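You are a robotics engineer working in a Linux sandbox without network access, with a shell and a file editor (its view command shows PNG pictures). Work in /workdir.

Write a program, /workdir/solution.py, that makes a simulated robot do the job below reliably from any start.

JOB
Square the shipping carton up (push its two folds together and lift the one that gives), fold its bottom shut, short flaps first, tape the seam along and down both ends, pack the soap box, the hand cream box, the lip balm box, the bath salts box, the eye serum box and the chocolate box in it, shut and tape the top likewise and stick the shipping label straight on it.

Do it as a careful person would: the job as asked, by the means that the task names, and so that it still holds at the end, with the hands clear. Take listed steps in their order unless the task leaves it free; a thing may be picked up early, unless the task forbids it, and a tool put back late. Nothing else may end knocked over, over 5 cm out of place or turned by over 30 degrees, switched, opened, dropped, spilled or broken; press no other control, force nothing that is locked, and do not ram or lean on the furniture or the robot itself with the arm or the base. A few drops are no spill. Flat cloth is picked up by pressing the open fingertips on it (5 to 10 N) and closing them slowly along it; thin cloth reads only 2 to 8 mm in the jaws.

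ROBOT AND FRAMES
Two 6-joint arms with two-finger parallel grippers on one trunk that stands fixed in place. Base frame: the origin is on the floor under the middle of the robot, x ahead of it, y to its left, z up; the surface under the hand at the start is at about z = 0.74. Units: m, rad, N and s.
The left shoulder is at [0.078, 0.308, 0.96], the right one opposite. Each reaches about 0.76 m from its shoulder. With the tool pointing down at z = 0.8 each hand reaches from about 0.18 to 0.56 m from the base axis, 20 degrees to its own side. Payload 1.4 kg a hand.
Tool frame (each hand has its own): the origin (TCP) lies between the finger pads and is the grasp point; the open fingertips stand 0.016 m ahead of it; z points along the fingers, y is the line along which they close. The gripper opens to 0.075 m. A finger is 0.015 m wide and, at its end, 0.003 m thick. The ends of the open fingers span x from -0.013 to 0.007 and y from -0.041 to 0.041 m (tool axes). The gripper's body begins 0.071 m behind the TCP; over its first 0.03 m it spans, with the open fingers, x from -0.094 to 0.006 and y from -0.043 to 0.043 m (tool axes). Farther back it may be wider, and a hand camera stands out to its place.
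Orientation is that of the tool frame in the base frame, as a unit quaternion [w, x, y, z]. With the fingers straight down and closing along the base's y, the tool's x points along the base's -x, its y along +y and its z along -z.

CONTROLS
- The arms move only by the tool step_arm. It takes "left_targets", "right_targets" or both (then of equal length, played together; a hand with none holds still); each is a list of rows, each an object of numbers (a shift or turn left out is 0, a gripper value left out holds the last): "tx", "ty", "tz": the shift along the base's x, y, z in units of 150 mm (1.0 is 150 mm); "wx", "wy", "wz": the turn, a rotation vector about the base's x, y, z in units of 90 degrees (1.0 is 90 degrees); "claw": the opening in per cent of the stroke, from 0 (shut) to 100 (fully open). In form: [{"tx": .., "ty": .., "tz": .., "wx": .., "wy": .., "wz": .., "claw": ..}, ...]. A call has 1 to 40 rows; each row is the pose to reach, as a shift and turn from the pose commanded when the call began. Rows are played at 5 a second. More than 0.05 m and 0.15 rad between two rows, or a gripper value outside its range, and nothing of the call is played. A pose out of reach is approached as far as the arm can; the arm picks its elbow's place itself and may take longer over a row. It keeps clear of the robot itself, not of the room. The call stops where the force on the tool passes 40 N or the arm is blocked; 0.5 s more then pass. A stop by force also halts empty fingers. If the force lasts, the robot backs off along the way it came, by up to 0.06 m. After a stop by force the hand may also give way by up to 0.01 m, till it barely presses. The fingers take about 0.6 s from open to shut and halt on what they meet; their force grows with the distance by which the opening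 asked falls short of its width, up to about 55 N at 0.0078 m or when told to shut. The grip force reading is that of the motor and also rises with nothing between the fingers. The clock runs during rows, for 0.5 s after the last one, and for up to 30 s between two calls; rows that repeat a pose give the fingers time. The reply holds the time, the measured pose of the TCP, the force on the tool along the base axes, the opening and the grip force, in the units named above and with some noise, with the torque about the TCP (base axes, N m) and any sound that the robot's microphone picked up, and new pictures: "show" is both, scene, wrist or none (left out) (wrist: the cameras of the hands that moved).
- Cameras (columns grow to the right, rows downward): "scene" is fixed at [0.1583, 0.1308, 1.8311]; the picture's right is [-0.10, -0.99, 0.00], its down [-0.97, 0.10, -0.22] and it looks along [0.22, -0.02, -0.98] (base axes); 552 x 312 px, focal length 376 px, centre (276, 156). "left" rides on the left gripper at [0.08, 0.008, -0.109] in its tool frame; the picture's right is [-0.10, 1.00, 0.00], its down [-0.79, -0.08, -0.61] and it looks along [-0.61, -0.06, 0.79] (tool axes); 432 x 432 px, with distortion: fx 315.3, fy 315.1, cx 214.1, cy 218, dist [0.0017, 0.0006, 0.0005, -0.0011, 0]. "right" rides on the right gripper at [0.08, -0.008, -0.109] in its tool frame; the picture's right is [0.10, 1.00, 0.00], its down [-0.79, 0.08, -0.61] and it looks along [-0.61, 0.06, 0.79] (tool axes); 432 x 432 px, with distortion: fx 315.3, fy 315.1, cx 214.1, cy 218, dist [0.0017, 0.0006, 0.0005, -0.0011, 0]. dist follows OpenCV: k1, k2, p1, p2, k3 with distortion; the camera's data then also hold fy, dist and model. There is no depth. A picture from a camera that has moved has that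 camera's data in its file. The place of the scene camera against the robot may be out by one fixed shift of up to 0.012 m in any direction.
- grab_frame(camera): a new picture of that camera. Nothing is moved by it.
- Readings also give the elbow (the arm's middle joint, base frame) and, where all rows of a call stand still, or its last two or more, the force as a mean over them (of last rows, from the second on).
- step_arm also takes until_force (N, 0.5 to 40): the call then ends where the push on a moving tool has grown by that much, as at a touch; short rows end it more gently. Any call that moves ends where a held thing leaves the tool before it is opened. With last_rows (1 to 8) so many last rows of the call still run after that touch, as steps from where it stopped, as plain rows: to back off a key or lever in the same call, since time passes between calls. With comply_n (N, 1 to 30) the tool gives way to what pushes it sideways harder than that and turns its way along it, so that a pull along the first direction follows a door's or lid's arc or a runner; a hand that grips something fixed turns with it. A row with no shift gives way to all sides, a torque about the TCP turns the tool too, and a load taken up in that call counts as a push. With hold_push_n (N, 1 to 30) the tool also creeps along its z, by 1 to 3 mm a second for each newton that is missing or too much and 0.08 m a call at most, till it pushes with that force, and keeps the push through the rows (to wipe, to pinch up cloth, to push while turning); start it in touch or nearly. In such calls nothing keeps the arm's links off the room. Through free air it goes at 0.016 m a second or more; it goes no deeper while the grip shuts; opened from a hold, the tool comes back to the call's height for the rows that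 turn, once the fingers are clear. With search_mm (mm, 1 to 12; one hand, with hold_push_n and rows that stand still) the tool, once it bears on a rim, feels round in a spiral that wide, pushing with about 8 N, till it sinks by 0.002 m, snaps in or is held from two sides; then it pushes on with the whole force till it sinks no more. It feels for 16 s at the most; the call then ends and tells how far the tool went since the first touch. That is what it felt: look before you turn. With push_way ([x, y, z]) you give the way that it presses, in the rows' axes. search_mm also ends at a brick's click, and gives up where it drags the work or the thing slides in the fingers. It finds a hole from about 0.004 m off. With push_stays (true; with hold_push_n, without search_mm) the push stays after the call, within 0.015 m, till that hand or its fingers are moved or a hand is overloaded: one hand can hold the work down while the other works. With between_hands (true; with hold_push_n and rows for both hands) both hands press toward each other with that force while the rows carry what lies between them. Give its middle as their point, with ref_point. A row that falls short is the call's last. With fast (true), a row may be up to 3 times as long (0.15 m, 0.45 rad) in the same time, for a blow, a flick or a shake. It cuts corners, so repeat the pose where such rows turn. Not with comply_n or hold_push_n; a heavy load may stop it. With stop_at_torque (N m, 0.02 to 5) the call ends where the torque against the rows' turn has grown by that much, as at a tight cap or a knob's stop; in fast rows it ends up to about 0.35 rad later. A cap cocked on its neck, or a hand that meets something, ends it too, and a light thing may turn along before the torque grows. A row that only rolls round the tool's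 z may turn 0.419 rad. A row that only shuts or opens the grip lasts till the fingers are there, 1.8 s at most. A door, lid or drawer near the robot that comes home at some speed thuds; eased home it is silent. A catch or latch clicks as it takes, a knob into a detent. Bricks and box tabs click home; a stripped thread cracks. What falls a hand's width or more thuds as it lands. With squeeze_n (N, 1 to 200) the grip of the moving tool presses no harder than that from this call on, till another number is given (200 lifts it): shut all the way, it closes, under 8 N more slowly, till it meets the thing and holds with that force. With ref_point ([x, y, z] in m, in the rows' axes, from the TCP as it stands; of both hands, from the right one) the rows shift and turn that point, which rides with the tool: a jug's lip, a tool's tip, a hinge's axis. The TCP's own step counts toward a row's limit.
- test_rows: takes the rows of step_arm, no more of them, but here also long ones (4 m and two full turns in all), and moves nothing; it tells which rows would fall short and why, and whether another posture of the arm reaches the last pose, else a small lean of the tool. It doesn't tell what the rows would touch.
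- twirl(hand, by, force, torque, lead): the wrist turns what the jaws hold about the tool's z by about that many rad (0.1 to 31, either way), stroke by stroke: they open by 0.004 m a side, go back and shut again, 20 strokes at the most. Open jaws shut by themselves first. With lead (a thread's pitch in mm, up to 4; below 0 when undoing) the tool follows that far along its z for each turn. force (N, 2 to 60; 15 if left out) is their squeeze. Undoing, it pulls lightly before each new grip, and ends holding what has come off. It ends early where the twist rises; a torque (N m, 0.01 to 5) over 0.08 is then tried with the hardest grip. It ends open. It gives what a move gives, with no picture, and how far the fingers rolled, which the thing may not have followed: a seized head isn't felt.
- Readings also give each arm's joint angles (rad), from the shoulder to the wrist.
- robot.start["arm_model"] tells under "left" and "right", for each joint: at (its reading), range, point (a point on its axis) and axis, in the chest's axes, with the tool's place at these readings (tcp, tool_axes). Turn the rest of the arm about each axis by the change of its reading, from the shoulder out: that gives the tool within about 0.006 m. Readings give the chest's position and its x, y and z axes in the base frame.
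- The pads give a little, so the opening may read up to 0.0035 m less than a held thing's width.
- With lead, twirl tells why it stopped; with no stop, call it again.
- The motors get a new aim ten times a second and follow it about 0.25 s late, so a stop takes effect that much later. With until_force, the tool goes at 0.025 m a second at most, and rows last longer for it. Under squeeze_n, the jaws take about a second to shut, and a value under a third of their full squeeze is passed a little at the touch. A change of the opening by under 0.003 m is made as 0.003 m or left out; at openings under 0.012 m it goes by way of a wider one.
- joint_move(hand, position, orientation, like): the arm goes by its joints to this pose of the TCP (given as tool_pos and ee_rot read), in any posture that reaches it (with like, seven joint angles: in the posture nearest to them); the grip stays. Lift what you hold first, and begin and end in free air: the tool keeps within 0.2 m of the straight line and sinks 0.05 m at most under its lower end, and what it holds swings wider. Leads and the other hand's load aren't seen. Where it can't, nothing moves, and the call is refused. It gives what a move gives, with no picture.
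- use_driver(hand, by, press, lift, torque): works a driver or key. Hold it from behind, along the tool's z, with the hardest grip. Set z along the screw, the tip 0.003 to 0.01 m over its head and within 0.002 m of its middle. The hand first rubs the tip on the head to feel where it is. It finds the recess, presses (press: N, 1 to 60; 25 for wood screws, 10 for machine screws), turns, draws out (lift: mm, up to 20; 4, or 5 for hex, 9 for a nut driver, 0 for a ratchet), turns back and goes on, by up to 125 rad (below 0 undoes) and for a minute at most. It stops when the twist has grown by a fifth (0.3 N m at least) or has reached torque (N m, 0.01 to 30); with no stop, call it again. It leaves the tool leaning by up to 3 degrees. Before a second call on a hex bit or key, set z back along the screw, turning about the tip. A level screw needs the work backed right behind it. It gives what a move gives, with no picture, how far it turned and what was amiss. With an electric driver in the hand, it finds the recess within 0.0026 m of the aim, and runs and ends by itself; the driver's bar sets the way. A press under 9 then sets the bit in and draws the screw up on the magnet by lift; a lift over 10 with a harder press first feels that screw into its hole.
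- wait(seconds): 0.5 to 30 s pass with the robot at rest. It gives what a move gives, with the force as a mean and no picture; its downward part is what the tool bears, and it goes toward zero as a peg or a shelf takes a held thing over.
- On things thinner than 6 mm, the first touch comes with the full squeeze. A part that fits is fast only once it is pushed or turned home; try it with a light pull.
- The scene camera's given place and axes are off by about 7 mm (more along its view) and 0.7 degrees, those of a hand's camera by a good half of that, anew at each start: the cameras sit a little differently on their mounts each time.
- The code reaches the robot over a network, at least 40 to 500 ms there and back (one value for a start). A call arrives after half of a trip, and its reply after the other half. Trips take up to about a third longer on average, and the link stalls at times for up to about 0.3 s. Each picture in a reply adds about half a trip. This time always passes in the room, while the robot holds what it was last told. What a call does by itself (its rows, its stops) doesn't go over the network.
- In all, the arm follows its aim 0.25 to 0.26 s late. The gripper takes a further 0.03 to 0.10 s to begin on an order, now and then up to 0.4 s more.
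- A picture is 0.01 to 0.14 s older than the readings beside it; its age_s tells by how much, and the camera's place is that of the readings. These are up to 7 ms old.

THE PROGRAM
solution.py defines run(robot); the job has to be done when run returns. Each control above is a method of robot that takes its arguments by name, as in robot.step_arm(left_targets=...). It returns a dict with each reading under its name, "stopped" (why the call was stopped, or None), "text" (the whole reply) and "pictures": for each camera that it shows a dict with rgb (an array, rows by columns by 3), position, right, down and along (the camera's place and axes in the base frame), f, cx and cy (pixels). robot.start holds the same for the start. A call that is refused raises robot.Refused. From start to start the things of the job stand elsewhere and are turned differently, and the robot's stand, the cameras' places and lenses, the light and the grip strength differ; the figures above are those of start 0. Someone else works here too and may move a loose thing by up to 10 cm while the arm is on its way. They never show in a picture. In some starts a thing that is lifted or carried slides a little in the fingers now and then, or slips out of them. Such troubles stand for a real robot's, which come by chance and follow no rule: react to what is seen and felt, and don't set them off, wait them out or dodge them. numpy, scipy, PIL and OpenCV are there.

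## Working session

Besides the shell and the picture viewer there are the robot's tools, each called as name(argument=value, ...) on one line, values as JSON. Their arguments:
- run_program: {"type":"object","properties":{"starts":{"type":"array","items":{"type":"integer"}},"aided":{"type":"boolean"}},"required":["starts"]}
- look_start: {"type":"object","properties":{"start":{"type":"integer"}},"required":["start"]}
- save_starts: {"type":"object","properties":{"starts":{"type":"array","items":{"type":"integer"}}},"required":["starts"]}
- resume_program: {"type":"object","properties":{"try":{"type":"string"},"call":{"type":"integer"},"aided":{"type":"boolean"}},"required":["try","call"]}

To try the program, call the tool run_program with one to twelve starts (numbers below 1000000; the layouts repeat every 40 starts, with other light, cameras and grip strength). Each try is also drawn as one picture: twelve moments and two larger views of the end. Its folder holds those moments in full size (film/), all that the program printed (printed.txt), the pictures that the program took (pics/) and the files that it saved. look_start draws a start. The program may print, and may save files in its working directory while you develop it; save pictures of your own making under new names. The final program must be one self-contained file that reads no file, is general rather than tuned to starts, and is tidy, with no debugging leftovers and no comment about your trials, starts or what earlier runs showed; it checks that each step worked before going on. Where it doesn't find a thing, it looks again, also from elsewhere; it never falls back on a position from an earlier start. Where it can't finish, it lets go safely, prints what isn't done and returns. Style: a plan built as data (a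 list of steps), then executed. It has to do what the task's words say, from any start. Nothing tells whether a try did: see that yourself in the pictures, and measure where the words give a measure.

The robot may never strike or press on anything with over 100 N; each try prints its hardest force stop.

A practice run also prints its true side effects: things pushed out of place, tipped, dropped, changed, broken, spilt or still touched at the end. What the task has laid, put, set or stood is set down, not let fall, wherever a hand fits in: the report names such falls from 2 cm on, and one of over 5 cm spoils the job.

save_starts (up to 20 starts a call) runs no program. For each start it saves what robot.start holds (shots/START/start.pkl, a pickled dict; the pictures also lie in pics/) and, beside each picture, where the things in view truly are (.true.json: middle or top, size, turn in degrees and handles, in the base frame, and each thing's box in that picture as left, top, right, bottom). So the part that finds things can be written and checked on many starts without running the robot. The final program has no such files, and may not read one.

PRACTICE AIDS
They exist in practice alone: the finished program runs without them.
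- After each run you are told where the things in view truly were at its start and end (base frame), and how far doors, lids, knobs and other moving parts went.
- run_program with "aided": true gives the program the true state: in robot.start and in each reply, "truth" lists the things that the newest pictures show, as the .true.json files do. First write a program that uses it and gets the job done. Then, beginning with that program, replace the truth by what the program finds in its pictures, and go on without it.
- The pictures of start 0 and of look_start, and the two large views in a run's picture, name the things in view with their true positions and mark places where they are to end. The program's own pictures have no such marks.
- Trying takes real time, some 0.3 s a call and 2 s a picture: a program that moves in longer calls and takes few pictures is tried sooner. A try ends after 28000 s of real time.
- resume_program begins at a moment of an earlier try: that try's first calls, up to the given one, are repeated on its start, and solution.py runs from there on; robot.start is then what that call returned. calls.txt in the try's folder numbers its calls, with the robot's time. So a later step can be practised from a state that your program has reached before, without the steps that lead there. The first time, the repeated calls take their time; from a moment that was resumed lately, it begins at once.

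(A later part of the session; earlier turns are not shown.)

```bash
cd /workdir; cat src/i_pack.py
```

```text
# ---------------------------------------------------------------- packing

# Where each box goes: how far across and along the carton, and how high above its floor.  The ends take one layer only,
# since the short flaps dip in there.  The hand is nearly as long as the carton, hence the grasp's tilt and offset.
Berth = namedtuple("Berth", "across along level tilt offset play crosswise", defaults=[0.012, False])
BERTHS = {"soap box": Berth(0.032, 0.047, 0, 0, -0.014), "hand cream box": Berth(0.038, -0.051, 0, 8, 0.026),
          "lip balm box": Berth(0.043, -0.002, 0.03, 4, 0, 0.0035), "bath salts box": Berth(-0.033, -0.045, 0, 8, 0.02),
          "eye serum box": Berth(-0.042, 0.05, 0, 0, -0.016), "chocolate box": Berth(-0.019, 0, 0.032, 0, 0.02, 0.01, True)}
FLOOR = 2 * CARD_THICKNESS
HAND_OUTLINE = np.array([(x, side * y, z) for x, y, z in ((-0.094, 0.05, -0.08), (-0.045, 0.055, -0.1), (0.006, 0.05, -0.1),
                                                          (0.06, 0.02, -0.12), (0.11, 0.02, -0.135)) for side in (1, -1)])
SPREAD_CARTON = block((-0.08, -0.178, 0), (0.08, 0.178, 0))


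def box_grasp(tilt, offset):
    return Grasp(Ry(-tilt) @ DOWN, V(-offset, 0, 0.025), TABLE)


def packing_grasp(box):
    return box_grasp(*BERTHS[box.name][3:5])


def reaches(job, target):
    return job.rig.arms["left"].margin(target) > 0.03 and np.allclose(clear_of_shelf(target).R, target.R)


def grasp_for(job, box, place):
    """The grasp for packing if the arm reaches the box so, else the most upright one that it can take."""
    grasps = [packing_grasp(box)] + [box_grasp(tilt, np.clip(tilt / 60, -0.3, 0.25) * box.length)
                                     for tilt in sorted(range(-39, 49, 3), key=abs)]
    return next((grasp for grasp in grasps if all(reaches(job, grasp.lying(place, up)) for up in (0, 0.02))), grasps[-1])


def hand_room(job, grasp, place):
    """How far the hand that takes a box at this place is from the carton with its flaps spread."""
    target, carton = grasp.lying(place), job.carton.place if job.hinge == HINGE_TOP_UP else job.spot._replace(yaw=10)
    return gap(HAND_OUTLINE @ target.R.T + target.position, carton.carry(SPREAD_CARTON))


def free_place(job, box, held):
    """Where the box can lie within easy reach: on the known part of the table, or else on a box that is packed later."""
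    rest = [other for other in BOXES if other != box]
    solids = [job.boxes[other.name].carry(box_solid(other)) for other in rest]
    solids += [] if job.carton else [job.flat.carry(block((-0.124, -FOLD - 0.04, 0), (0.124, FOLD + 0.04, 0.01)))]
    rim = np.array([(x * (box.length / 2 + 0.005), y * (box.width / 2 + 0.02), 0) for x in (-1, -0.5, 0, 0.5, 1) for y in (-1, 0, 1)])
    wanted, (x0, x1, y1) = packing_grasp(box), job.bench

    def merit(place):
        if not reaches(job, held.lying(place)):
            return -9
        rooms = [hand_room(job, grasp, place) - 0.01 for grasp in (held, wanted)]
        rooms += [gap(place.carry(rim), solid) for solid in solids if not place.raised or solid[:, 2].max() > place.raised + 0.011]
        return (min(*rooms, 5 * min(rooms), 0.015) + 0.015 * reaches(job, wanted.lying(place, 0.04)) - 0.012 * bool(place.raised)
                - 0.02 * place.distance(Place(0.4, 0.38, 0)) - 0.00005 * abs(place.yaw))

    grid = itertools.product(np.arange(x0, x1, 0.015), np.arange(y1, 0.26, -0.015), (-20, 0, 20))
    tops = [job.boxes[other.name]._replace(raised=other.height) for other in rest
            if BOXES.index(other) > BOXES.index(box) and not job.boxes[other.name].raised]
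    return max([Place(*place) for place in grid] + tops, key=merit)


def is_inside(job, place):
    return job.hinge == HINGE_TOP_UP and place.distance(job.carton.place) < 0.1


def sees_box(job, box, views, region, levels):
    """Find the box in these views: flat at one of these levels, or else on its side or its end at the lowest."""
    side, end = box._replace(width=box.height, height=box.width), Box(box.name, box.width, box.height, box.length, box.colour)
    fits = []
    for shape, level in [(box, level) for level in levels] + [(side, min(levels)), (end, min(levels))]:
        fit = find_box(views, shape, region, level)
        if found(fit, 35) and (level == min(levels) or any(other.distance(Place(*fit.x)) < 0.065 and other.raised < level
                                                          for name, other in job.boxes.items() if name != box.name)):
            fits.append((fit.share + 0.1 * (not fits), shape, Place(*fit.x[:2], wrap(fit.x[2], 180), level)))
            if fits[0][0] > 1:
                break
    if fits:
        _, job.shapes[box.name], job.boxes[box.name] = max(fits)
    return bool(fits)


def sees_box_inside(job, box):
    """Look into the carton from above, and find both the carton and the box."""
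    views = []
    for x, y, roll in ((-0.09, 0, 45), (-0.04, 0.04, 60)):
        views += look(job.rig, left=(job.carton.place(x, y, 1.14), job.carton.place(z=0.8), roll))
        levels = sorted({FLOOR + level for level in (0, BERTHS[box.name].level or 0.03)}, reverse=BERTHS[box.name].level > 0)
        if sees_carton(job, views) and sees_box(job, box, views, around(job.carton.place, 0.11), levels):
            return is_inside(job, job.boxes[box.name])
    return False


def look_at_box(job, box):
    """Find the box anew; if it lies outside the carton, end with the open fingers over it."""
    rig = job.rig
    for _ in range(4):
        old = job.boxes[box.name]
        if not is_inside(job, old):
            rig.swing(left=backed(grasp_for(job, box, old).lying(old, 0.03), 0.12, STROKE))
            if sees_box(job, box, [rig.view("left")], around(old, 0.12), sorted({old.raised, 0}, reverse=True)):
                new = job.boxes[box.name]
                if new.distance(old) < 0.01 and abs(new.yaw - old.yaw) < 10:
                    return
                continue
        if job.hinge == HINGE_TOP_UP and sees_box_inside(job, box):
            return
        if not any(sees_box(job, box, views["left"][-3:], BOX_REGION, (0, 0.03)) for views in survey(job, ["left"])):
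            break
    raise Trouble(f"the {box.name} is not to be seen")


def topple(job, box):
    """Draw a fingertip over the top of a box that stands on its side or its end, so that it falls flat where there is room."""
    place, shape = job.boxes[box.name], job.shapes[box.name]
    inside, half = is_inside(job, place), shape.width / 2
    others = [job.boxes[other.name].carry(box_solid(other)) for other in BOXES if other != box]
    others += [] if inside else [(job.carton.place if job.carton else job.flat).carry(SPREAD_CARTON)]

    def room(way):
        landing = place.carry(block((-shape.length / 2, way * half, 0), (shape.length / 2, way * (half + shape.height), 0)))
        middle = job.carton.place if inside else Place(0.44, 0.38, 0)
        return min(0.01, *(gap(landing, other) for other in others)) - (0.5 if inside else 0.1) * math.dist(landing.mean(0), middle())

    def tipped(angle, force, up=0):
        top = V(0, way * half, TABLE + place.raised + up) + Rx(-way * angle) @ V(0, -way * 0.007, shape.height)
        return aim(place(*top), slant("left", 0, 15, 0), -force * UP, claw=0)

    way = max((1, -1), key=room)
    job.rig.swing(left=tipped(0, 0, 0.17 - shape.height))
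    job.rig.go("left", tipped(0, 0, 0.012), step=0.02)
    job.rig.settle(left=tipped(0, 0, 0.012))
    job.rig.go("left", tipped(0, 0), tipped(0, 2.5), tipped(20, 2), tipped(45, 1), tipped(55, 0, 0.02), step=0.005)
    job.rig.go("left", tipped(55, 0, 0.15), step=0.025)


def find_flat_box(job, box):
    for _ in range(3):
        look_at_box(job, box)
        if job.shapes[box.name] == box:
            return
        topple(job, box)
    raise Trouble(f"the {box.name} does not lie flat")


def holds_box(rig, box):
    return abs(rig.opening("left") + 0.0015 - box.width) < 0.005


def box_slippage(job, box):
    if not holds_box(job.rig, box):
        raise Trouble(f"the {box.name} slipped out")
    view = job.rig.view("left")
    return slippage(job, "left", job.held["left"], box_solid(box), view, view.showing_pale(box.colour))


def close_on_box(job, box, grasp, target, opening):
    rig = job.rig
    rig.move({"left": backed(target, 0.04, opening), "step": 0.02}, {"left": target}, step=0.008)
    rig.settle(left=target)
    rig.grip("left", 0, squeeze_n=25)
    if not holds_box(rig, box):
        rig.grip("left", opening, squeeze_n=200)
        raise Trouble(f"the {box.name} is not between the fingers")
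    job.held["left"] = grasp


def pick_box(job, box):
    place = job.boxes[box.name]
    grasp = grasp_for(job, box, place)
    close_on_box(job, box, grasp, grasp.lying(place), box.width + 0.02)
    job.rig.go("left", grasp.lying(place, 0.03))


def set_down(job, box, target, gape):
    rig, above = job.rig, target.shifted(0.012 * UP)
    rig.go("left", above)
    rig.settle(left=above)
    if not holds_box(rig, box):
        raise Trouble(f"the {box.name} slipped out")
    rig.go("left", rig.aims["left"].shifted(-0.016 * UP), step=0.005)
    rig.grip("left", box.width + gape, squeeze_n=200)
    del job.held["left"]


def put_aside(job, box):
    """Lay the box that is held at a free place."""
    rig, grasp = job.rig, job.held["left"]
    place = free_place(job, box, grasp)
    rise = max(TABLE + 0.075 + max(other.raised for other in (place, *job.boxes.values())) - rig.point("left")[2], 0)
    lifted = rig.aims["left"].shifted(rise * UP)
    rig.go("left", lifted, grasp.lying(place, lifted.position[2] - grasp.lying(place).position[2]), step=0.025)
    box_slippage(job, box)
    set_down(job, box, job.held["left"].lying(place), 0.016)
    job.boxes[box.name] = place
    rig.go("left", backed(rig.aims["left"], 0.06), step=0.02)


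def crowding(job):
    """The boxes that could not be picked up once the carton stands at its spot."""
    return [box for box in BOXES if hand_room(job, grasp_for(job, box, job.boxes[box.name]), job.boxes[box.name]) < 0.004]


def clear_spot(job):
    for box in crowding(job):
        if "left" not in job.held:
            find_flat_box(job, box)
            pick_box(job, box)
        put_aside(job, box)


def berth_of(job, box):
    berth, carton = BERTHS[box.name], job.carton.place
    return Place(*carton(berth.across, berth.along)[:2], carton.yaw - 90 * (not berth.crosswise), FLOOR + berth.level)


def way_in(job, box, grasp, place):
    """Aims that lead from over the carton to the box at this place in it.

    The fingers slant towards the wall, since they are thick at the root; the box touches down on its inner edge.
    """
    carton, crosswise = job.carton.place, BERTHS[box.name].crosswise
    across, along, _ = (place() - carton()) @ carton.axes
    edge = V(0, 0 if crosswise else -np.sign(across) * box.width / 2, 0)
    shaft = Place(*carton(across * crosswise, 0.2 * along)[:2], place.yaw)
    return [grasp.lying(shaft, up) for up in (0.165, place.raised + 0.095)] + [
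        grasp.aim(place(*edge) + (TABLE + up) * UP, place.axes @ Rx(-13 * np.sign(edge[1])), edge, weight=0) for up in (0.045, 0)]


def fetch(job, box):
    """Take the box as its berth needs, by way of a free place if it lies out of reach for that, and hold it over the carton."""
    rig, grasp = job.rig, packing_grasp(box)
    if "left" in job.held:
        put_aside(job, box)
    find_flat_box(job, box)
    place, berth = job.boxes[box.name], berth_of(job, box)
    if is_inside(job, place):
        over, *further, target = way_in(job, box, grasp, place._replace(yaw=berth.yaw + wrap(place.yaw - berth.yaw, 180)))
        rig.swing(left=over._replace(claw=box.width + 0.012))
        rig.go("left", *further, step=0.015)
        close_on_box(job, box, grasp, target, box.width + 0.012)
        rig.go("left", *further[::-1], over, step=0.015)
        return
    pick_box(job, box)
    if not np.allclose(job.held["left"].axes, grasp.axes):
        put_aside(job, box)
        find_flat_box(job, box)
        pick_box(job, box)
    rig.go("left", grasp.lying(job.boxes[box.name]._replace(raised=0.165)),
           grasp.lying(Place(*job.carton.place(0, 0.2)[:2], mix(berth.yaw, 0, 0.3), 0.17)), step=0.025)


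def pack(job, box):
    fetch(job, box)
    rig, place = job.rig, berth_of(job, box)
    rig.go("left", way_in(job, box, job.held["left"], place)[0], step=0.025)
    slip = box_slippage(job, box)
    if slip is not None and (slip > (0.009, 0.009, 10)).any():
        raise Trouble(f"the {box.name} sits askew in the fingers")
    over, *further, target = way_in(job, box, job.held["left"], place)
    job.boxes[box.name] = place
    rig.go("left", *further, step=0.015)
    set_down(job, box, target, 0.007)
    rig.move({"left": backed(target, 0.04)}, {"left": further[0], "step": 0.02}, {"left": over, "step": 0.025})


def is_packed(job, box):
    if not sees_box_inside(job, box) or job.shapes[box.name] != box:
        return False
    place, berth = job.boxes[box.name], berth_of(job, box)
    across, along, _ = (place() - berth()) @ job.carton.place.axes
    return abs(across) < 0.012 and abs(along) < BERTHS[box.name].play and abs(wrap(place.yaw - berth.yaw, 180)) < 12
```

```bash
cd /workdir; cat src/a_base.py src/c_vision.py
```

```text
"""Make up a shipping carton, pack it, tape it and label it, with two arms.

The arms' readings are off by some degrees, so the program first calibrates each arm
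against the flat carton and then plans in true coordinates.  The joints are springs of
known stiffness: a force is exerted by commanding a pose beyond the one to stand at.
Things are found by fitting their known shapes to the hand cameras' pictures.

Lengths are in metres, forces in newtons, joint angles in radians, all other angles in degrees.
"""
import itertools
import math
from collections import Counter, namedtuple

import cv2
import numpy as np
from scipy.optimize import least_squares
from scipy.spatial.transform import Rotation

HANDS = ("left", "right")
SIDE = {"left": 1, "right": -1}
TABLE = 0.74


class Trouble(Exception):
    """A step did not go as it should."""


# ---------------------------------------------------------------- geometry

def V(*values):
    return np.array(values, float)


def unit(v):
    return v / (np.linalg.norm(v) + 1e-12)


def cosd(angle):
    return math.cos(math.radians(angle))


def sind(angle):
    return math.sin(math.radians(angle))


def wrap(angle, period=360):
    return (angle + period / 2) % period - period / 2


def mix(a, b, share):
    return a + (b - a) * share


def ramp(x, zero, one):
    return np.clip((x - zero) / (one - zero), 0, 1)


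def rotation(vector):
    return cv2.Rodrigues(np.array(vector, float))[0]


def rotation_vector(R):
    return Rotation.from_matrix(R).as_rotvec()


def Rx(angle):
    return rotation((math.radians(angle), 0, 0))


def Ry(angle):
    return rotation((0, math.radians(angle), 0))


def Rz(angle):
    return rotation((0, 0, math.radians(angle)))


ZERO, UP = V(0, 0, 0), V(0, 0, 1)
DOWN = Ry(180)


class Place(namedtuple("Place", "x y yaw raised", defaults=[0.0])):
    """Where a thing stands; called with a point in the thing's own axes, it gives that point."""

    def __call__(self, x=0.0, y=0.0, z=0.0):
        return self.carry(V(x, y, z))

    @property
    def axes(self):
        return Rz(self.yaw)

    def carry(self, points):
        return points @ self.axes.T + V(self.x, self.y, self.raised)

    def towards(self, other, share):
        return Place(*mix(V(*self), V(*other), share))

    def distance(self, other):
        return math.hypot(self.x - other.x, self.y - other.y)


# ---------------------------------------------------------------- seeing

Colour = namedtuple("Colour", "hue width weakest strongest")
Fit = namedtuple("Fit", "x share count")
CORNERS = np.array([(i, j, k) for i in (0, 1) for j in (0, 1) for k in (0, 1)], float)


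def block(low, high):
    return V(*low) + CORNERS * (V(*high) - V(*low))


class View:
    """A hand camera's picture, with hue and saturation taken against the grey of hand and table."""

    def __init__(self, picture, arm, q, claimed):
        self.arm, self.q = arm, q
        p, R = claimed
        axes = Rotation.from_matrix(np.array([picture[k] for k in ("right", "down", "along")]).T).as_matrix()
        self.mount = R.T @ (V(*picture["position"]) - p), R.T @ axes
        self.focal, self.centre = V(picture["f"], picture.get("fy", picture["f"])), V(picture["cx"], picture["cy"])
        logs = np.log(cv2.GaussianBlur(picture["rgb"].astype(np.float32), (0, 0), 0.7) + 6)
        self.light = np.exp(logs.mean(-1)) - 6
        chroma = logs[..., ::2] - logs[..., 1:2]
        grey = np.median(chroma[-32:].reshape(-1, 2), 0) + V(-0.015, 0.015)
        plain = (np.linalg.norm(chroma - grey, axis=-1) < 0.08) & (self.light > 100)
        if plain.sum() > 3000:
            grey = np.median(chroma[plain], 0)
        chroma -= grey
        self.saturation = np.linalg.norm(chroma, axis=-1)
        self.hue = np.degrees(np.arctan2(chroma[..., 1], chroma[..., 0]))

    def camera(self, error=None):
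        error = self.arm.error if error is None else error
        p, R = self.arm.pose(self.q, error)
        return p + R @ (self.mount[0] + error[12:15]), R @ rotation(error[15:18]) @ self.mount[1]

    def project(self, points, camera=None):
        position, axes = camera or self.camera()
        local = (points - position) @ axes
        return local[..., :2] / np.maximum(local[..., 2:], 0.02) * self.focal + self.centre

    def on_level(self, pixel, z):
        """Where the ray through this pixel meets that height."""
        position, axes = self.camera()
        ray = axes @ np.r_[(pixel - self.centre) / self.focal, 1]
        return position + ray * (z - position[2]) / min(ray[2], -0.05)

    def masked(self, image):
        """The image with NaN where the open fingers hide the view."""
        image = image.astype(np.float32)
        if self.arm.shade is not None:
            image[self.arm.shade] = np.nan
        return image

    def showing(self, colour):
        """For each pixel, from 0 to 1, whether it has this colour."""
        off = np.abs(wrap(self.hue - colour.hue))
        return self.masked(ramp(off, 1.3 * colour.width, 0.7 * colour.width)
                           * ramp(self.saturation, 0.5 * colour.weakest, 1.5 * colour.weakest)
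                           * ramp(self.saturation, 1.1 * colour.strongest, 0.9 * colour.strongest))

    def showing_pale(self, colour):
        """The same without its blurred fringe, and with the patches next to it that are so bright that their colour is washed out."""
        image = self.showing(colour)
        peak = cv2.dilate(self.saturation * (image > 0.5), np.ones((7, 7))) + 1e-3
        image *= ramp(self.saturation, 0.3 * peak, 0.6 * peak)
        around = cv2.medianBlur(np.uint8(np.clip(self.light, 0, 255)), 121)
        near = cv2.dilate(cv2.erode(np.uint8(image > 0.5), np.ones((3, 3))), np.ones((35, 35)))
        return np.maximum(image, np.float32(near * ramp(self.light - around, 10, 30) * ramp(self.light, 205, 225)))

    def sample(self, image, points):
        """The image's values where these points show; NaN where they are not in view."""
        pixels = self.project(np.reshape(points, (-1, 1, 3))).astype(np.float32)
        return cv2.remap(image, pixels, None, cv2.INTER_LINEAR, borderValue=np.nan)[:, 0]


def raster(solids, shape, scale=1.0):
    """The silhouette of projected convex solids."""
    mask = np.zeros(shape, np.uint8)
    for corners in np.round(((np.clip(solids, -4000, 4000) + 0.5) * scale - 0.5) * 16).astype(np.int32):
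        cv2.fillConvexPoly(mask, cv2.convexHull(corners), 1, shift=4)
    return mask


def between(solids, samples):
    k, i, j = samples[:, :3].astype(int).T
    return mix(solids[k, i], solids[k, j], samples[:, 3:4])


def outline(solids, shape, gap):
    """Samples along a silhouette; each is a solid, two of its corners, a share, and the outward normal."""
    samples = [np.zeros((0, 6))]
    for k, corners in enumerate(solids):
        hull = cv2.convexHull(corners.astype(np.float32), returnPoints=False)[:, 0]
        for i, j in zip(hull, np.roll(hull, -1)):
            way = corners[j] - corners[i]
            count = int(np.linalg.norm(way) / gap)
            if 0 < count < 500:
                normal = unit(V(way[1], -way[0]))
                normal *= np.sign(normal @ (corners[i] - corners.mean(0)) + 1e-9)
                samples.append(np.c_[np.tile([k, i, j], (count, 1)), (np.arange(count) + 0.5) / count,
                                     np.tile(normal, (count, 1))])
    samples = np.vstack(samples)
    pixels = between(solids, samples)
    samples = samples[((pixels > 4) & (pixels < V(*shape[::-1]) - 5)).all(1)]
    outside = np.round(between(solids, samples) + 1.6 * samples[:, 4:]).astype(int)
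    return samples[raster(solids, shape)[outside[:, 1], outside[:, 0]] == 0]


def edges(image, pixels, normals, reach):
    """Along each normal: how far off the best step out of the colour is, whether there is one, and whether in view."""
    if not len(pixels):
        return np.zeros(0), np.zeros(0, bool), np.zeros(0, bool)
    width, size = 3, 2 * reach + 1
    ways = np.arange(-reach - width, reach + width + 1)
    places = (pixels[:, None] + ways[None, :, None] * normals[:, None]).astype(np.float32)
    values = cv2.remap(image, places, None, cv2.INTER_LINEAR, borderValue=np.nan)
    steps = sum(values[:, width - k:width - k + size] - values[:, width + k:width + k + size]
                for k in range(1, width + 1)) / width
    in_view, steps, rows = ~np.isnan(steps[:, reach]), np.nan_to_num(steps), np.arange(len(pixels))
    best = (steps * (1 - 0.3 * np.abs(np.arange(size) - reach) / reach)).argmax(1)
    around = np.clip(best[:, None] + np.arange(-2, 3), 0, size - 1)
    weights = np.maximum(steps[rows[:, None], around] - 0.5 * steps[rows, best][:, None], 0) + 1e-9
    return (around * weights).sum(1) / weights.sum(1) - reach, steps[rows, best] > 0.45, in_view


def fit_outline(x, mean, spread, scene, images, reaches, gap=7, slack=2.5, more=lambda x: np.zeros(0)):
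    """Fit x so that the solids scene(x), projected into each image, have that image's outline.

    mean and spread are the prior; more(x) gives further misses, in pixels; misses within slack count as hits.
    """
    x, share, count = V(*x), 0.0, 0
    for reach in reaches:
        found, in_view = [], 0
        for solids, image in zip(scene(x), images):
            samples = outline(solids, image.shape, gap)
            pixels, normals = between(solids, samples), samples[:, 4:]
            offsets, good, seen = edges(image, pixels, normals, reach)
            found.append((samples[good], ((pixels * normals).sum(1) + offsets)[good]))
            in_view += seen.sum()

        def misses(at):
            return np.concatenate([(between(solids, samples) * samples[:, 4:]).sum(1) - goal
                                   for solids, (samples, goal) in zip(scene(at), found)] + [more(at)])

        miss, scale, change = misses(x), max(1.0, reach / 4), np.zeros(len(x))
        J = np.stack([(misses(x + 1e-3 * way) - miss) * 1e3 for way in np.diag(spread)], 1)
        for _ in range(6):
            weights = 0.25 / (scale + (miss + J @ change) ** 2 / scale) ** 2
            weights[len(miss) - len(more(x)):] = 0.5
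            change = -np.linalg.solve(J.T @ (weights[:, None] * J) + np.eye(len(x)),
                                      J.T @ (weights * miss) + (x - mean) / spread)
        x = x + change * spread
        count = int((np.abs(miss + J @ change) < slack).sum())
        share = count / max(in_view, 1)
    return Fit(x, share, count)


def fit_area(seeds, steps, scene, images):
    """The x, near the best of the seeds, whose silhouette covers most of the colour and least else."""
    gains = [cv2.resize(np.nan_to_num(2 * image - 1), None, fx=0.25, fy=0.25, interpolation=cv2.INTER_AREA)
             for image in images]

    def score(x):
        return sum((gain * raster(solids, gain.shape, 0.25)).sum() for solids, gain in zip(scene(x), gains))

    x = max((V(*seed) for seed in seeds), key=score)
    ways = [way for way in np.vstack([np.diag(steps), -np.diag(steps)]) if way.any()]
    best = score(x)
    for scale in (1, 0.5, 0.25, 0.125):
        for _ in range(12):
            before = best
            for way in ways:
                trial = score(x + scale * way)
                if trial > best:
                    x, best = x + scale * way, trial
            if best == before:
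                break
    return x


def patches(views, images, z, region, least):
    """Middles, at this height, of the patches of a colour within (x0, x1, y0, y1), the biggest first."""
    every, middles = [], []
    for view, image in zip(views, images):
        _, _, stats, pixels = cv2.connectedComponentsWithStats((image > 0.5).astype(np.uint8))
        every += [(area, *view.on_level(pixel, z)[:2]) for area, pixel in zip(stats[1:, cv2.CC_STAT_AREA], pixels[1:]) if area > least]
    for _, x, y in sorted(every, reverse=True):
        if region[0] < x < region[1] and region[2] < y < region[3] and all(math.dist((x, y), other) > 0.02 for other in middles):
            middles.append((x, y))
    return middles[:20]


def locate(views, images, solids, seeds, steps, spread, gap=5, slack=2.5, setback=0.0):
    """Fit the parameters of solids(x) to these images, coarsely from the seeds and then finely."""
    cameras = [(position - setback * axes[:, 2], axes) for position, axes in (view.camera() for view in views)]

    def scene(x):
        shape = solids(x)
        return [view.project(shape, camera) for view, camera in zip(views, cameras)]

    x = fit_area(seeds, steps, scene, images)
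    return fit_outline(x, x, V(*spread), scene, images, (12, 8, 5, round(slack + 1.5)), gap, slack)


def search(views, images, solids, region, yaws, least, gap=5, slack=2.5):
    """The place of a rigid thing: each patch of its colour is tried as each of its solids, till one fits well."""
    best, size = Fit(None, 0.0, 0), np.ptp(solids[..., 0])
    for x, y in patches(views, images, solids[..., 2].max(), region, least):
        seeds = [(*(V(x, y, 0) - Rz(yaw) @ middle)[:2], yaw) for middle in solids.mean(1) for yaw in yaws]
        fit = locate(views, images, lambda place: Place(*place).carry(solids), seeds, (size / 12, size / 12, 7), (0.02, 0.02, 20), gap, slack)
        best = max(best, fit, key=lambda fit: fit.share * min(fit.count, 60))
        if found(best, 60, 0.8):
            break
    return best


def found(fit, count, share=0.6):
    return fit.count >= count and fit.share >= share


def fingertips(views):
    """What the open fingers hide in these views, and the pixels of their two tips."""
    brightest = np.max([view.light for view in views], 0)
    _, labels = cv2.connectedComponents((brightest < 0.62 * np.median(brightest[:150])).astype(np.uint8))
    shade = np.isin(labels, [labels[310, 70], labels[310, 370], labels[420, 216]]) & (labels > 0)
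    p, R = views[0].arm.pose(views[0].q)
    tips = []
    for column, row in views[0].project(FINGERTIPS @ R.T + p).astype(int):
        rows, columns = np.nonzero(shade[row - 28:row + 28, column - 25:column + 25])
        if not len(rows) or rows.min() == 0:
            raise Trouble("the fingertips do not stand out in the pictures")
        tips.append((column - 25 + columns[rows < rows.min() + 3].mean(), row - 28 + rows.min()))
    return cv2.dilate(shade.astype(np.uint8), np.ones((9, 9))) > 0, np.array(tips)


def gap(a, b):
    """How far two convex solids are apart, seen from above; below zero where they overlap."""
    hulls = [cv2.convexHull(np.float32(solid[:, :2]))[:, 0] for solid in (a, b)]
    sides = np.vstack([np.roll(hull, -1, 0) - hull for hull in hulls])
    normals = sides[:, ::-1] * (1, -1) / np.linalg.norm(sides, axis=1, keepdims=True)
    p, q = (hull @ normals.T for hull in hulls)
    return np.maximum(p.min(0) - q.max(0), q.min(0) - p.max(0)).max()
```

```bash
cd /workdir; cat src/d_things.py src/e_job.py src/z_dev.py; cat dev/rv.py dev/load.py
```

```text
# ---------------------------------------------------------------- the things

CARD = Colour(-58, 16, 0.19, 0.62)
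FINGERTIPS = np.array([(0.005, -0.04, 0.016), (0.005, 0.04, 0.016)])
CARD_THICKNESS = 0.0035


def flat_panel(y0, y1, z0, z1, half):
    corners = block((-half, y0, TABLE), (half, y1, TABLE + CARD_THICKNESS))
    corners[:, 2] += np.where(CORNERS[:, 1] > 0, z1, z0)
    return corners


# The flat carton: each wall, and the same again with its two flaps.  Its folds are at y = -0.185 and 0.185.
FLAT = np.array([flat_panel(y0 + inset, y1 - inset, z0, z1, half)
                 for y0, y1, z0, z1, flaps in ((-0.035, 0.185, 0, 0, 0.1235), (-0.185, -0.035, 0.005, 0, 0.1192),
                                               (0.035, 0.185, 0.006, 0.0035, 0.1192),
                                               (-0.185, 0.035, 0.006, 0.006, 0.1235))
                 for inset, half in ((-0.001, 0.048), (0.0028, flaps))])


def find_flat(views):
    images = [view.showing(CARD) for view in views]
    seeds = [(x, y, yaw) for x, y in patches(views, images, TABLE, (0.15, 0.7, -0.4, 0.4), 1500) or [(0.45, 0)]
             for yaw in (-45, -20, 0, 20, 45)]
    return locate(views, images, lambda x: Place(*x).carry(FLAT), seeds, (0.03, 0.03, 10), (0.05, 0.05, 20), gap=7)


def fit_arms(views, flat):
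    """Both arms' errors and the flat carton's place, from its outline in all these views."""
    arms = {view.arm.name: view.arm for view in views}
    size, tips = len(ERROR_SPREAD), {}
    for hand, arm in arms.items():
        arm.error = np.zeros(size)
        own = [view for view in views if view.arm is arm]
        arm.shade, pixels = fingertips(own)
        tips[hand] = own[0], pixels

    def error(x, hand):
        return x[3:].reshape(2, size)[HANDS.index(hand)]

    def scene(x):
        shape = Place(*x[:3]).carry(FLAT)
        return [view.project(shape, view.camera(error(x, view.arm.name))) for view in views]

    def other_misses(x):
        """The fingertips have to show where they do, and straight ahead the TCP is about where it is read."""
        misses = []
        for hand, (view, pixels) in tips.items():
            arm = arms[hand]
            p, R = arm.pose(view.q, error(x, hand))
            misses += list(view.project(FINGERTIPS @ R.T + p, view.camera(error(x, hand))) - pixels)
            misses.append((arm.pose(AHEAD, error(x, hand))[0] - arm.chain(AHEAD)[0]) / 0.002)
        return np.concatenate(misses)

    mean = np.r_[flat[:3], np.zeros(2 * size)]
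    fit = fit_outline(mean, mean, np.r_[0.1, 0.1, 30, ERROR_SPREAD, ERROR_SPREAD], scene,
                      [view.showing(CARD) for view in views], (50, 40, 25, 15, 8, 5, 4), more=other_misses)
    for hand, arm in arms.items():
        arm.error = error(fit.x, hand)
    return fit


# The standing carton in its own axes: y runs along the seam, the far side is at +x.
HALF_LENGTH, HALF_WIDTH = 0.11, 0.075
HINGE_BOTTOM_UP, HINGE_TOP_UP, FLAP = 0.911, 0.838, 0.075
# lying is 1 where the bottom faces the robot and -1 where it faces away; hinge is the height of the upper flaps' creases.
Carton = namedtuple("Carton", "place skew flaps lying hinge", defaults=[0, HINGE_BOTTOM_UP])


def carton_solids(x, hinge, lying=0):
    """Walls and upper flaps for x: place, skew, and how far the left, right, far and near flaps lean in."""
    along, across = V(0, 1, 0), Rz(x[3]) @ V(1, 0, 0)
    sides = ((HALF_LENGTH * along, across, HALF_WIDTH, 0.004), (-HALF_LENGTH * along, -across, HALF_WIDTH, 0.004),
             (HALF_WIDTH * across, -along, HALF_LENGTH, 0), (-HALF_WIDTH * across, along, HALF_LENGTH, 0))
    u, v, w = (CORNERS * V(2, CARD_THICKNESS, 1) - V(1, CARD_THICKNESS / 2, 0)).T[:, :, None]
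    solids = []
    for (middle, way, half, lower), lean in zip(sides, x[4:]):
        out = V(-way[1], way[0], 0)
        pivot = middle + CARD_THICKNESS / 2 * out + (hinge - lower) * UP
        solids.append(pivot + u * (half + 0.002) * way + v * out + w * (TABLE - pivot[2]) * UP)
        rise, face = cosd(lean) * UP - sind(lean) * out, cosd(lean) * out + sind(lean) * UP
        solids.append(pivot + u * (half - 0.002) * way + v * face + w * FLAP * rise)
    if hinge == HINGE_TOP_UP:
        solids.append(block((-HALF_WIDTH, -HALF_LENGTH, TABLE), (HALF_WIDTH, HALF_LENGTH, TABLE + CARD_THICKNESS)))
    solids = np.array(solids)
    if lying:
        solids = (solids - 0.8635 * UP) @ Ry(90 * lying) + (TABLE + HALF_WIDTH * across[0] + CARD_THICKNESS) * UP
    return Place(*x[:3]).carry(solids)


def find_carton(views, expected, far=False):
    """The opened carton, looked for near where and how it is expected, or else far around."""
    images = [view.showing(CARD) for view in views]
    loose = expected.hinge == HINGE_BOTTOM_UP
    mean = V(*expected.place[:3], expected.skew * loose, *expected.flaps)
    shifts, turns = ((-0.1, -0.05, 0, 0.05, 0.1), (-60, -30, 0, 30, 60, 90)) if far else ((0,), (0,))
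    seeds = [mean + V(x, y, yaw, 0, 0, 0, 0, 0) for x in shifts for y in shifts for yaw in turns]
    return locate(views, images, lambda x: carton_solids(x, expected.hinge, expected.lying), seeds,
                  (0.015, 0.015, 8, 0, 0, 0, 0, 0), (0.02, 0.02, 15, 5 if loose else 0.3, 12, 12, 12, 12), slack=4.5, setback=0.005)


Box = namedtuple("Box", "name length width height colour")
BOXES = [Box("soap box", 0.078, 0.052, 0.028, Colour(11, 24, 0.075, 0.45)),
         Box("hand cream box", 0.095, 0.040, 0.030, Colour(-131, 20, 0.13, 2)),
         Box("lip balm box", 0.072, 0.030, 0.024, Colour(-83, 11, 0.3, 2)),
         Box("bath salts box", 0.075, 0.050, 0.032, Colour(61, 20, 0.13, 2)),
         Box("eye serum box", 0.085, 0.032, 0.032, Colour(139, 18, 0.14, 2)),
         Box("chocolate box", 0.085, 0.054, 0.022, Colour(5, 16, 0.36, 3))]


def box_solid(box):
    return block((-box.length / 2, -box.width / 2, 0), (box.length / 2, box.width / 2, box.height))


def find_box(views, box, region, raised=0):
    """Place of a box that lies flat within (x0, x1, y0, y1), with its length along its own x."""
    solids = box_solid(box)[None] + (TABLE + raised) * UP
    return search(views, [view.showing_pale(box.colour) for view in views], solids, region, range(-75, 91, 15), 60, 4, 3)


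def disc(x, y, radius, z):
    angles = np.arange(8) * math.pi / 4
    return np.c_[x + radius * np.cos(angles), y + radius * np.sin(angles), np.full(8, z)]


# The tape gun in its own axes, as it lies on its side: x runs from the butt to the roller.
GUN_BLUE = Colour(134, 18, 0.22, 2)
GUN_LEVEL = 0.766
GUN_HANDLE, GUN_HUB = block((-0.152, -0.028, 0.7515), (-0.025, -0.008, 0.7825)), disc(0.035, 0.011, 0.0368, 0.7914)
GUN_ROLL = np.vstack([disc(0.035, 0.011, 0.06, z) for z in (TABLE, 0.792)])
GUN_NOSE = block((0.05, -0.062, TABLE), (0.155, -0.012, 0.792))
ROLLER, BUTT, GUN_MIDDLE = V(0.142, -0.049, 0), V(-0.153, -0.018, 0), V(0.01, 0, 0)
ROLLER_RADIUS, GUN_WEIGHT = 0.012, 4.3


def find_gun(views, region):
    return search(views, [view.showing(GUN_BLUE) for view in views], np.array([GUN_HANDLE, GUN_HUB]), region, range(-180, 180, 10), 300)


LABEL_LEVEL = 0.815
LABEL = block((-0.057, -0.038, 0), (0.057, 0.038, 0.0001))
FEEDER = block((-0.06, -0.058, TABLE), (0.085, 0.058, LABEL_LEVEL))


def label_image(view):
    """What is plain and nearly as bright as the brightest, with the print filled in."""
    plain = view.saturation < 0.14
    top = np.percentile(view.light[plain], 99)
    white = np.nan_to_num(view.masked(ramp(view.light, 0.74 * top, 0.9 * top) * plain))
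    return view.masked(cv2.morphologyEx(white, cv2.MORPH_CLOSE, np.ones((9, 9))))


def paper_image(view):
    """What has no colour, as the label has none where it shows against the carton."""
    plain = np.maximum(ramp(view.saturation, 0.27, 0.15), view.light < 50)
    return view.masked(cv2.morphologyEx(np.float32(plain), cv2.MORPH_CLOSE, np.ones((5, 5))))


def find_label(views, region):
    return search(views, [label_image(view) for view in views], LABEL[None] + LABEL_LEVEL * UP, region, range(-60, 61, 15), 500)


# ---------------------------------------------------------------- looking over the bench

# Camera places and wrist rolls that together tell an arm's errors apart; y is for the left arm.
CALIBRATION_VIEWS = [((0.30, 0.28, 1.08), 35), ((0.46, 0.35, 1.10), 100), ((0.45, 0.35, 1.03), -100),
                     ((0.24, 0.43, 1.08), -100), ((0.20, 0.21, 1.21), -100)]
# What to look at, how far behind it the camera stands, and the wrist's roll: together these show an arm's side of the table.
SURVEY = [(0.42, 0.38, 0.17, 0), (0.26, 0.36, 0.06, 0), (0.57, 0.36, 0.22, 0), (0.4, 0.21, 0.15, 0),
          (0.25, 0.52, 0.02, 90), (0.36, 0.54, 0.15, 0), (0.26, 0.21, 0.05, 0), (0.55, 0.54, 0.22, 0)]
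BOX_REGION, GUN_REGION = (0.15, 0.78, -0.1, 0.68), (0.12, 0.72, -0.68, 0.05)


class Job:
    """The robot, and what is known of the things."""

    def __init__(self, robot):
        self.rig = Rig(robot)
        self.flat = self.carton = self.label = self.gun = self.gun_home = self.parking = self.spot = self.bench = None
        self.boxes, self.shapes, self.held = {}, {}, {}
        self.guesses = []
        self.bare = set()
        self.failures = 0

    @property
    def hinge(self):
        return self.carton.hinge if self.carton else HINGE_BOTTOM_UP

    @property
    def free_hands(self):
        return [hand for hand in HANDS if hand not in self.held]


class Grasp(namedtuple("Grasp", "axes at level")):
    """The tool's axes and TCP in a thing's own axes, and the height of their origin when it lies on the table."""

    def aim(self, point, axes, ref=ZERO, force=ZERO, weight=GUN_WEIGHT):
        """The thing has these axes, and its point ref stands at this point and pushes with this force."""
        target = aim(point, axes @ self.axes, force, self.axes.T @ (ref - self.at))
        return target._replace(wrench=target.wrench + weight * np.r_[UP, np.cross(axes @ (GUN_MIDDLE - self.at), UP)])

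    def slid(self, aside, deeper, pivot):
        axes = self.axes @ Ry(pivot)
        return self._replace(axes=axes, at=self.at + axes @ V(aside, 0, deeper))

    def lying(self, place, up=0, weight=0):
        return self.aim(place(*self.at) + (self.level + up) * UP, place.axes, self.at, weight=weight)


def look(rig, **gazes):
    """A picture from each hand, given its camera's place, what to look at, and the wrist's roll."""
    rig.swing(**{hand: rig.arms[hand].gaze(*gaze) for hand, gaze in gazes.items()})
    return [rig.view(hand) for hand in gazes]


def slippage(job, hand, grasp, solid, view, image):
    """See how a thing that was taken with this grasp sits in the hand now.  Returns how far it has slid and pivoted, if it shows."""
    p, R = job.rig.pose(hand)

    def solids(x):
        slid = grasp.slid(*x)
        return (solid[None] - slid.at) @ slid.axes @ R.T + p

    seeds = list(itertools.product((0, -0.02, 0.02), [0], (0, -20, 20)))
    fit = locate([view], [image], solids, seeds, (0.005, 0.003, 4), (0.01, 0.005, 8), gap=4, slack=3)
    if not found(fit, 35):
        return None
    job.held[hand] = grasp.slid(*fit.x)
    return np.abs(fit.x)


def mirrored(hand, point):
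    return V(point[0], SIDE[hand] * point[1], point[2])


def around(place, reach):
    return place.x - reach, place.x + reach, place.y - reach, place.y + reach


def look_for_flat(job):
    rig = job.rig
    rig.swing(**{hand: rig.home(hand) for hand in HANDS})
    views = [rig.view(hand) for hand in HANDS]
    for y in (0.1, -0.15, None):
        fit = find_flat(views)
        if found(fit, 30, 0.12):
            job.flat = Place(fit.x[0], fit.x[1], wrap(fit.x[2], 180))
            return views
        if y is not None:
            views = look(rig, **{hand: (mirrored(hand, (0.28, 0.25, 1.15)), V(0.42, y, TABLE)) for hand in HANDS})
    raise Trouble("the flat carton is not to be seen")


def calibrate(job):
    views = look_for_flat(job)
    for stations in zip(CALIBRATION_VIEWS, CALIBRATION_VIEWS[::-1]):
        views += look(job.rig, **{hand: (mirrored(hand, eye), job.flat(z=TABLE), roll)
                                  for hand, (eye, roll) in zip(HANDS, stations)})
    fit = fit_arms(views, job.flat)
    if not found(fit, 500, 0.85):
        raise Trouble("the views of the flat carton do not agree")
    job.flat = Place(*fit.x[:3])


def survey(job, hands):
    """Ever more views of the table from each of these hands."""
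    views = {hand: [] for hand in hands}
    for x, y, back, roll in SURVEY:
        gazes = {hand: (mirrored(hand, (x - back, y, TABLE + 0.41)), mirrored(hand, (x, y, TABLE)), roll) for hand in hands}
        for hand, view in zip(hands, look(job.rig, **gazes)):
            views[hand].append(view)
        yield views


def take_stock(job):
    """Find the boxes, the tape gun and the label, and choose where to work."""
    for views in itertools.islice(survey(job, HANDS), 2, None):
        boxes = {box.name: find_box(views["left"], box, BOX_REGION) for box in BOXES}
        gun, label = find_gun(views["right"], GUN_REGION), find_label(views["right"], GUN_REGION)
        if all(found(fit, 40) for fit in (*boxes.values(), gun, label)):
            break
    else:
        raise Trouble("not all the things are to be seen")
    job.boxes = {name: Place(*fit.x[:2], wrap(fit.x[2], 180)) for name, fit in boxes.items()}
    job.gun, job.label = Place(*gun.x), Place(*label.x)
    xs, ys, _, _ = np.transpose(list(job.boxes.values()))
    job.bench = max(xs.min(), 0.31), xs.max(), max(ys.max(), min(ys.mean() + 0.17, 0.5))
    nearest = min(place.y for place in job.boxes.values() if place.x < 0.55)
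    job.spot = Place(0.412, np.clip(max(nearest - 0.245, job.gun.y + 0.29), 0.035, 0.095), 15)


def expect_flaps(job, flaps):
    """At the next look each flap may lean as flaps tells, or still about as it does."""
    leans = [[new, mix(was, new, 0.25)][:1 + (abs(new - was) > 20)] for was, new in zip(job.carton.flaps, flaps)]
    job.guesses = [job.carton._replace(flaps=guess) for guess in itertools.product(*leans)]


def sees_carton(job, views, far=False):
    """Find the carton in these views, in the likeliest of the states that it may be in."""
    fits = [(find_carton(views, guess, far), guess) for guess in job.guesses or [job.carton]]
    fit, guess = max(fits, key=lambda pair: pair[0].share + 0.05 * (pair is fits[0]))
    if not found(fit, 60 * min(len(views), 2), 0.7):
        return False
    job.carton = guess._replace(place=Place(*fit.x[:2], wrap(fit.x[2], 180)), skew=fit.x[3], flaps=tuple(fit.x[4:]))
    job.guesses = []
    return True


def look_at_carton(job):
    """Find the carton anew, with the cameras of the hands that are free."""
    likeliest, views = (job.guesses or [job.carton])[0], []
    target = likeliest.place(z=likeliest.hinge - 0.04)
    for back, aside, height, roll in ((0.17, 0.21, 0.33, -60), (0.1, 0.26, 0.27, -35), (0.2, 0.28, 0.38, -50)):
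        views += look(job.rig, **{hand: (target + mirrored(hand, (-back, aside, height)), target, roll) for hand in job.free_hands})
        if len(views) > 1 and (sees_carton(job, views) or sees_carton(job, views, far=True)):
            return views
    raise Trouble("the carton does not stand as it should")




# ================================================================ dev harness
import pickle as _pk, io as _io, zlib as _zl, base64 as _b64, traceback as _tb
np.set_printoptions(suppress=True, linewidth=200)
def T(*a):
    with open("trace.txt", "a") as f: print(*a, file=f)
class _P(_pk.Pickler):
    def persistent_id(s, o):
        if isinstance(o, type) and globals().get(o.__name__) is o: return o.__name__
        if isinstance(o, Spy): return "SPY"
class _U(_pk.Unpickler):
    def persistent_load(s, n): return globals()[n]
def truth_line(tr, only=None):
    out = []; fl = []
    for t in tr or []:
        n = t["name"]
        if n.startswith("shipping carton") and "now" in t: w = n.split()[2:4]; fl.append(w[0][0].upper() + w[1][0] + f"{t['now']:g}")
        elif n == "shipping carton": out.append(f"C{t['centre']} y{t['yaw']:g} t{t['tilt']}")
        elif n == "shipping carton inside": out.append(f"in{t['top']}")
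        elif only and any(k in n for k in only) and "centre" in t: out.append(f"{n.split()[-1 if 'box' not in n else 0]}{t['centre']} y{t.get('yaw')} t{t.get('tilt')}")
    return " ".join(out + sorted(fl))
class Spy:
    def __init__(s, robot): s.r = robot; s.start = robot.start; s.Refused = robot.Refused; s.n = 0; s.t = robot.start.get("t", 0); s.truth = None
    def __getattr__(s, name):
        def call(**k):
            try: rep = getattr(s.r, name)(**k)
            except s.Refused as e: T("REFUSED", str(e)[:200]); raise
            s.n += 1; s.t = rep.get("t", s.t); s.truth = rep.get("truth")
            extra = [l[:140] for l in rep["text"].split("\n") if not l.startswith(("t:", "left_", "right_", "left joints", "right joints", "chest", "truth", "stops so far", "picture"))]
            if name == "grab_frame": T(f"[{s.n}] {k['camera']} t={s.t:.0f}", truth_line(s.truth, DEV.get("show")))
            elif extra: T(f"[{s.n}] NOTE", extra)
            with open("log.pkl", "ab") as f: _pk.dump(dict(n=s.n, call=name, **{a: v for a, v in rep.items() if a != "pictures"}), f)
            return rep
        return call
_play, _move, _locate, _fit_arms = Rig.play, Rig.move, locate, fit_arms
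def play(s, paths, **o):
    r = _play(s, paths, **o); line = f"[{s.robot.n}] t={s.robot.t:.0f}"
    for h, path in paths.items():
        a = path[-1]; p, R = s.pose(h); give = max(np.degrees(np.linalg.norm(rotation_vector(s.arms[h].pose(s.arms[h].solve(t)[0])[1] @ t.R.T))) for t in path)
        line += f" | {h[0]} {(p + R @ a.ref).round(3)} e{((p + R @ a.ref - a.point) * 1000).round(0)} r{np.degrees(np.linalg.norm(rotation_vector(R @ a.R.T))):.0f} F{V(*s.reading[h + '_contact_force']).round(0)} op{s.opening(h) * 1000:.0f}" + (f" GIVE{give:.0f}" if give > 2 else "")
    T(line.replace(". ", " ").replace(".]", "]"), r or "")
    return r
def move(s, *stages, **o):
    if not DEV.get("watching") or not DEV.get("since", 0) <= s.robot.n < DEV.get("until", 9999): return _move(s, *stages, **o)
    k = DEV.get("split", 99)
    for i in range(0, len(stages), k):
        r = _move(s, *stages[i:i + k], **o); s.robot.grab_frame(camera="scene")
        if r: return r
def locate(*a, **k):
    f = _locate(*a, **k); T("    fit", None if f.x is None else f.x.round(3), f"share {f.share:.2f} n {f.count}"); return f
def fit_arms(*a):
    f = _fit_arms(*a); T("    arms", f.x[:3].round(3), f"share {f.share:.2f} n {f.count}", np.degrees(f.x[3:9]).round(1), np.degrees(f.x[21:27]).round(1)); return f
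Rig.play, Rig.move = play, move
_print = print
def print(*a, file=None):
    if file: return _print(*a, file=file)
    _print(*a); T("PRINT", *a)
_attempt, _slippage, _tape_shows = attempt, slippage, tape_shows
class Stop(BaseException): pass
def slippage(job, hand, grasp, solid, *a):
    old = job.held[hand]; r = _slippage(job, hand, grasp, solid, *a); g = job.held[hand]; p, R = job.rig.pose(hand); note = ""
    t = next((t for t in SPY.truth or [] if "gun" in t["name"] and "centre" in t), None)
    if hand == "right" and t:
        true = (V(*t["centre"]) - p) @ R; seen = (V(0, 0, 0.003) - g.at) @ g.axes; note = f"true {(true * 1000).round(0)} seen {(seen * 1000).round(0)}"
        if DEV.get("guard") and np.abs(true - seen)[::2].max() > 0.008 and r is not None: job.held[hand] = old; note += " GUARD"; r = 0 * r
    T("    GRASP", hand, r if r is None else (r * (1000, 1000, 1)).round(1), note); return r
def tape_shows(*a):
    r = _tape_shows(*a); T("    TAPE", r.round(2)); return r
def attempt(job, step):
    k = next((i for i, s in enumerate(PLAN) if s is step), None)
    if k is not None and k >= DEV.get("stop", 99): raise Stop
    T(f"==== {k} {step.name}"); DEV["watching"] = k in DEV.get("watch", ())
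    ok = _attempt(job, step)
    if ok and k is not None:
        job.rig.reading.pop("pictures", None); b = _io.BytesIO(); _P(b).dump((k + 1, SPY.n, job))
        with open(f"state_{k + 1}.txt", "w") as f: f.write(f"{SPY.n} {round(SPY.t, 2)} " + _b64.b64encode(_zl.compress(b.getvalue())).decode())
    return ok
def run(robot):
    global SPY
    SPY = Spy(robot); first = 0
    if DEV["states"]:
        loaded = [_U(_io.BytesIO(_zl.decompress(_b64.b64decode(b)))).load() for b in DEV["states"].values()]
        first, SPY.n, job = min(loaded, key=lambda e: sum(np.abs(np.subtract(e[2].rig.reading[k], robot.start[k])).sum() for k in ("left_joint angles", "right_joint angles") if k in robot.start))
        for k, v in Job(SPY).__dict__.items(): job.__dict__.setdefault(k, v)
        for k, v in Rig(SPY).__dict__.items(): job.rig.__dict__.setdefault(k, v)
        if "hinge" in job.__dict__:
            job.carton = job.carton and job.carton._replace(hinge=min((HINGE_BOTTOM_UP, HINGE_TOP_UP), key=lambda h: abs(h - job.__dict__["hinge"]))); del job.__dict__["hinge"]
            job.held = {"right": job.grasp} if job.grasp else {}; job.bare = set(HANDS); job.parking = job.gun if first > 7 else None
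            if job.carton: job.boxes = {b.name: job.boxes.get(b.name) or berth_of(job, b) for b in BOXES}
            first -= first > 7
    else: job = Job(SPY)
    first += DEV.get("shift", 0)
    if "at" in DEV:
        job.rig.reading.update(robot.start); SPY.n = DEV["at"]; job.rig.adrift = True
        for h in HANDS: job.rig.forget(h)
    if "before" in DEV: DEV["before"](job)
    try:
        if "at" in DEV: attempt(job, Step("withdraw", withdraw))
        rest = execute(job, first)
        if rest: print("FAILED", rest[0].name); attempt(job, Step("let go", let_go))
        else: print("ok", SPY.n, round(SPY.t))
    except Stop: print("stopped", SPY.n, round(SPY.t))
    except Exception: T(_tb.format_exc()); print(_tb.format_exc()[-200:]); return
    if "after" in DEV: DEV["after"](job)
"""views of a run, rebuilt offline with the calibrated arms of its state file"""
exec(open('/workdir/dev/load.py').read())
import pickle as _pk, io as _io, zlib as _zl, base64 as _b64
class _U(_pk.Unpickler):
    def persistent_load(s,n): return None if n=='SPY' else globals()[n]
def rundir(r):
    a,_,st=str(r).partition('_'); return glob.glob(f'/workdir/runs/{int(a):03d}_start{st or "*"}')[0]
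def state(r,k=None):
    d=rundir(r); fs=sorted(glob.glob(d+'/state_*.txt'),key=lambda f:int(f.split('_')[-1][:-4])); f=fs[-1] if k is None else f'{d}/state_{k}.txt'
    return _U(_io.BytesIO(_zl.decompress(_b64.b64decode(open(f).read().split()[2])))).load()[2]
def log(r):
    out=[]; f=open(rundir(r)+'/log.pkl','rb')
    while True:
        try: out.append(_pk.load(f))
        except EOFError: return out
def views(r,job=None):
    """dict n -> (view, rgb, truth)"""
    d=rundir(r); job=job or state(r); L=log(r); files=sorted(glob.glob(d+'/pics/*.png')); files=[f for f in files if not os.path.basename(f).startswith('000')]
    grabs=[]; rd={}
    for e in L:
        rd.update(e)
        if e['call']=='grab_frame': grabs.append(dict(rd))
    files=files[-len(grabs):]; out={}
    for f,e in zip(files,grabs):
        h=f[:-4].split('_')[-1]
        if h=='scene': continue
        pic=json.load(open(f[:-4]+'.json')); pic['rgb']=cv2.imread(f)[...,::-1].copy()
        w,x,y,z=e[h+'_ee_rot']; v=View(pic,job.rig.arms[h],np.delete(e[h+'_joint angles'],2),(V(*e[h+'_tool_pos']),Rotation.from_quat([x,y,z,w]).as_matrix())); v.rgb=pic['rgb']; v.truth=e.get('truth'); v.file=f; out[e['n']]=v
    return out
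import sys,pickle,glob,time,json,os
sys.path.insert(0,'/workdir/dev')
for _f in sorted(glob.glob('/workdir/src/[a-y]_*.py')): exec(compile(open(_f).read(),_f,'exec'))
np.set_printoptions(suppress=True,linewidth=200)
def overlay(view,rgb,solids,col=(255,0,255)):
    im=rgb.copy()
    for sh in solids:
        px=view.project(sh); S=outline(px,im.shape[:2],4)
        for u in between(px,S): cv2.circle(im,(int(round(u[0])),int(round(u[1]))),0,col,-1)
    return im
def sheet(ims,cols,path='/tmp/m.png',sc=1):
    ims=[cv2.resize(i,None,fx=sc,fy=sc,interpolation=cv2.INTER_AREA if sc<1 else cv2.INTER_CUBIC) for i in ims]; ims+=[ims[0]*0]*(-len(ims)%cols)
    cv2.imwrite(path,np.vstack([np.hstack(ims[i:i+cols]) for i in range(0,len(ims),cols)])[...,::-1])
def layouts():
    L=pickle.load(open('/workdir/dev/lay.pkl','rb'))
    return {n:{k:(Place(*v) if k!='boxes' else {a:Place(*b) for a,b in v.items()}) for k,v in d.items()} for n,d in L.items()}
```

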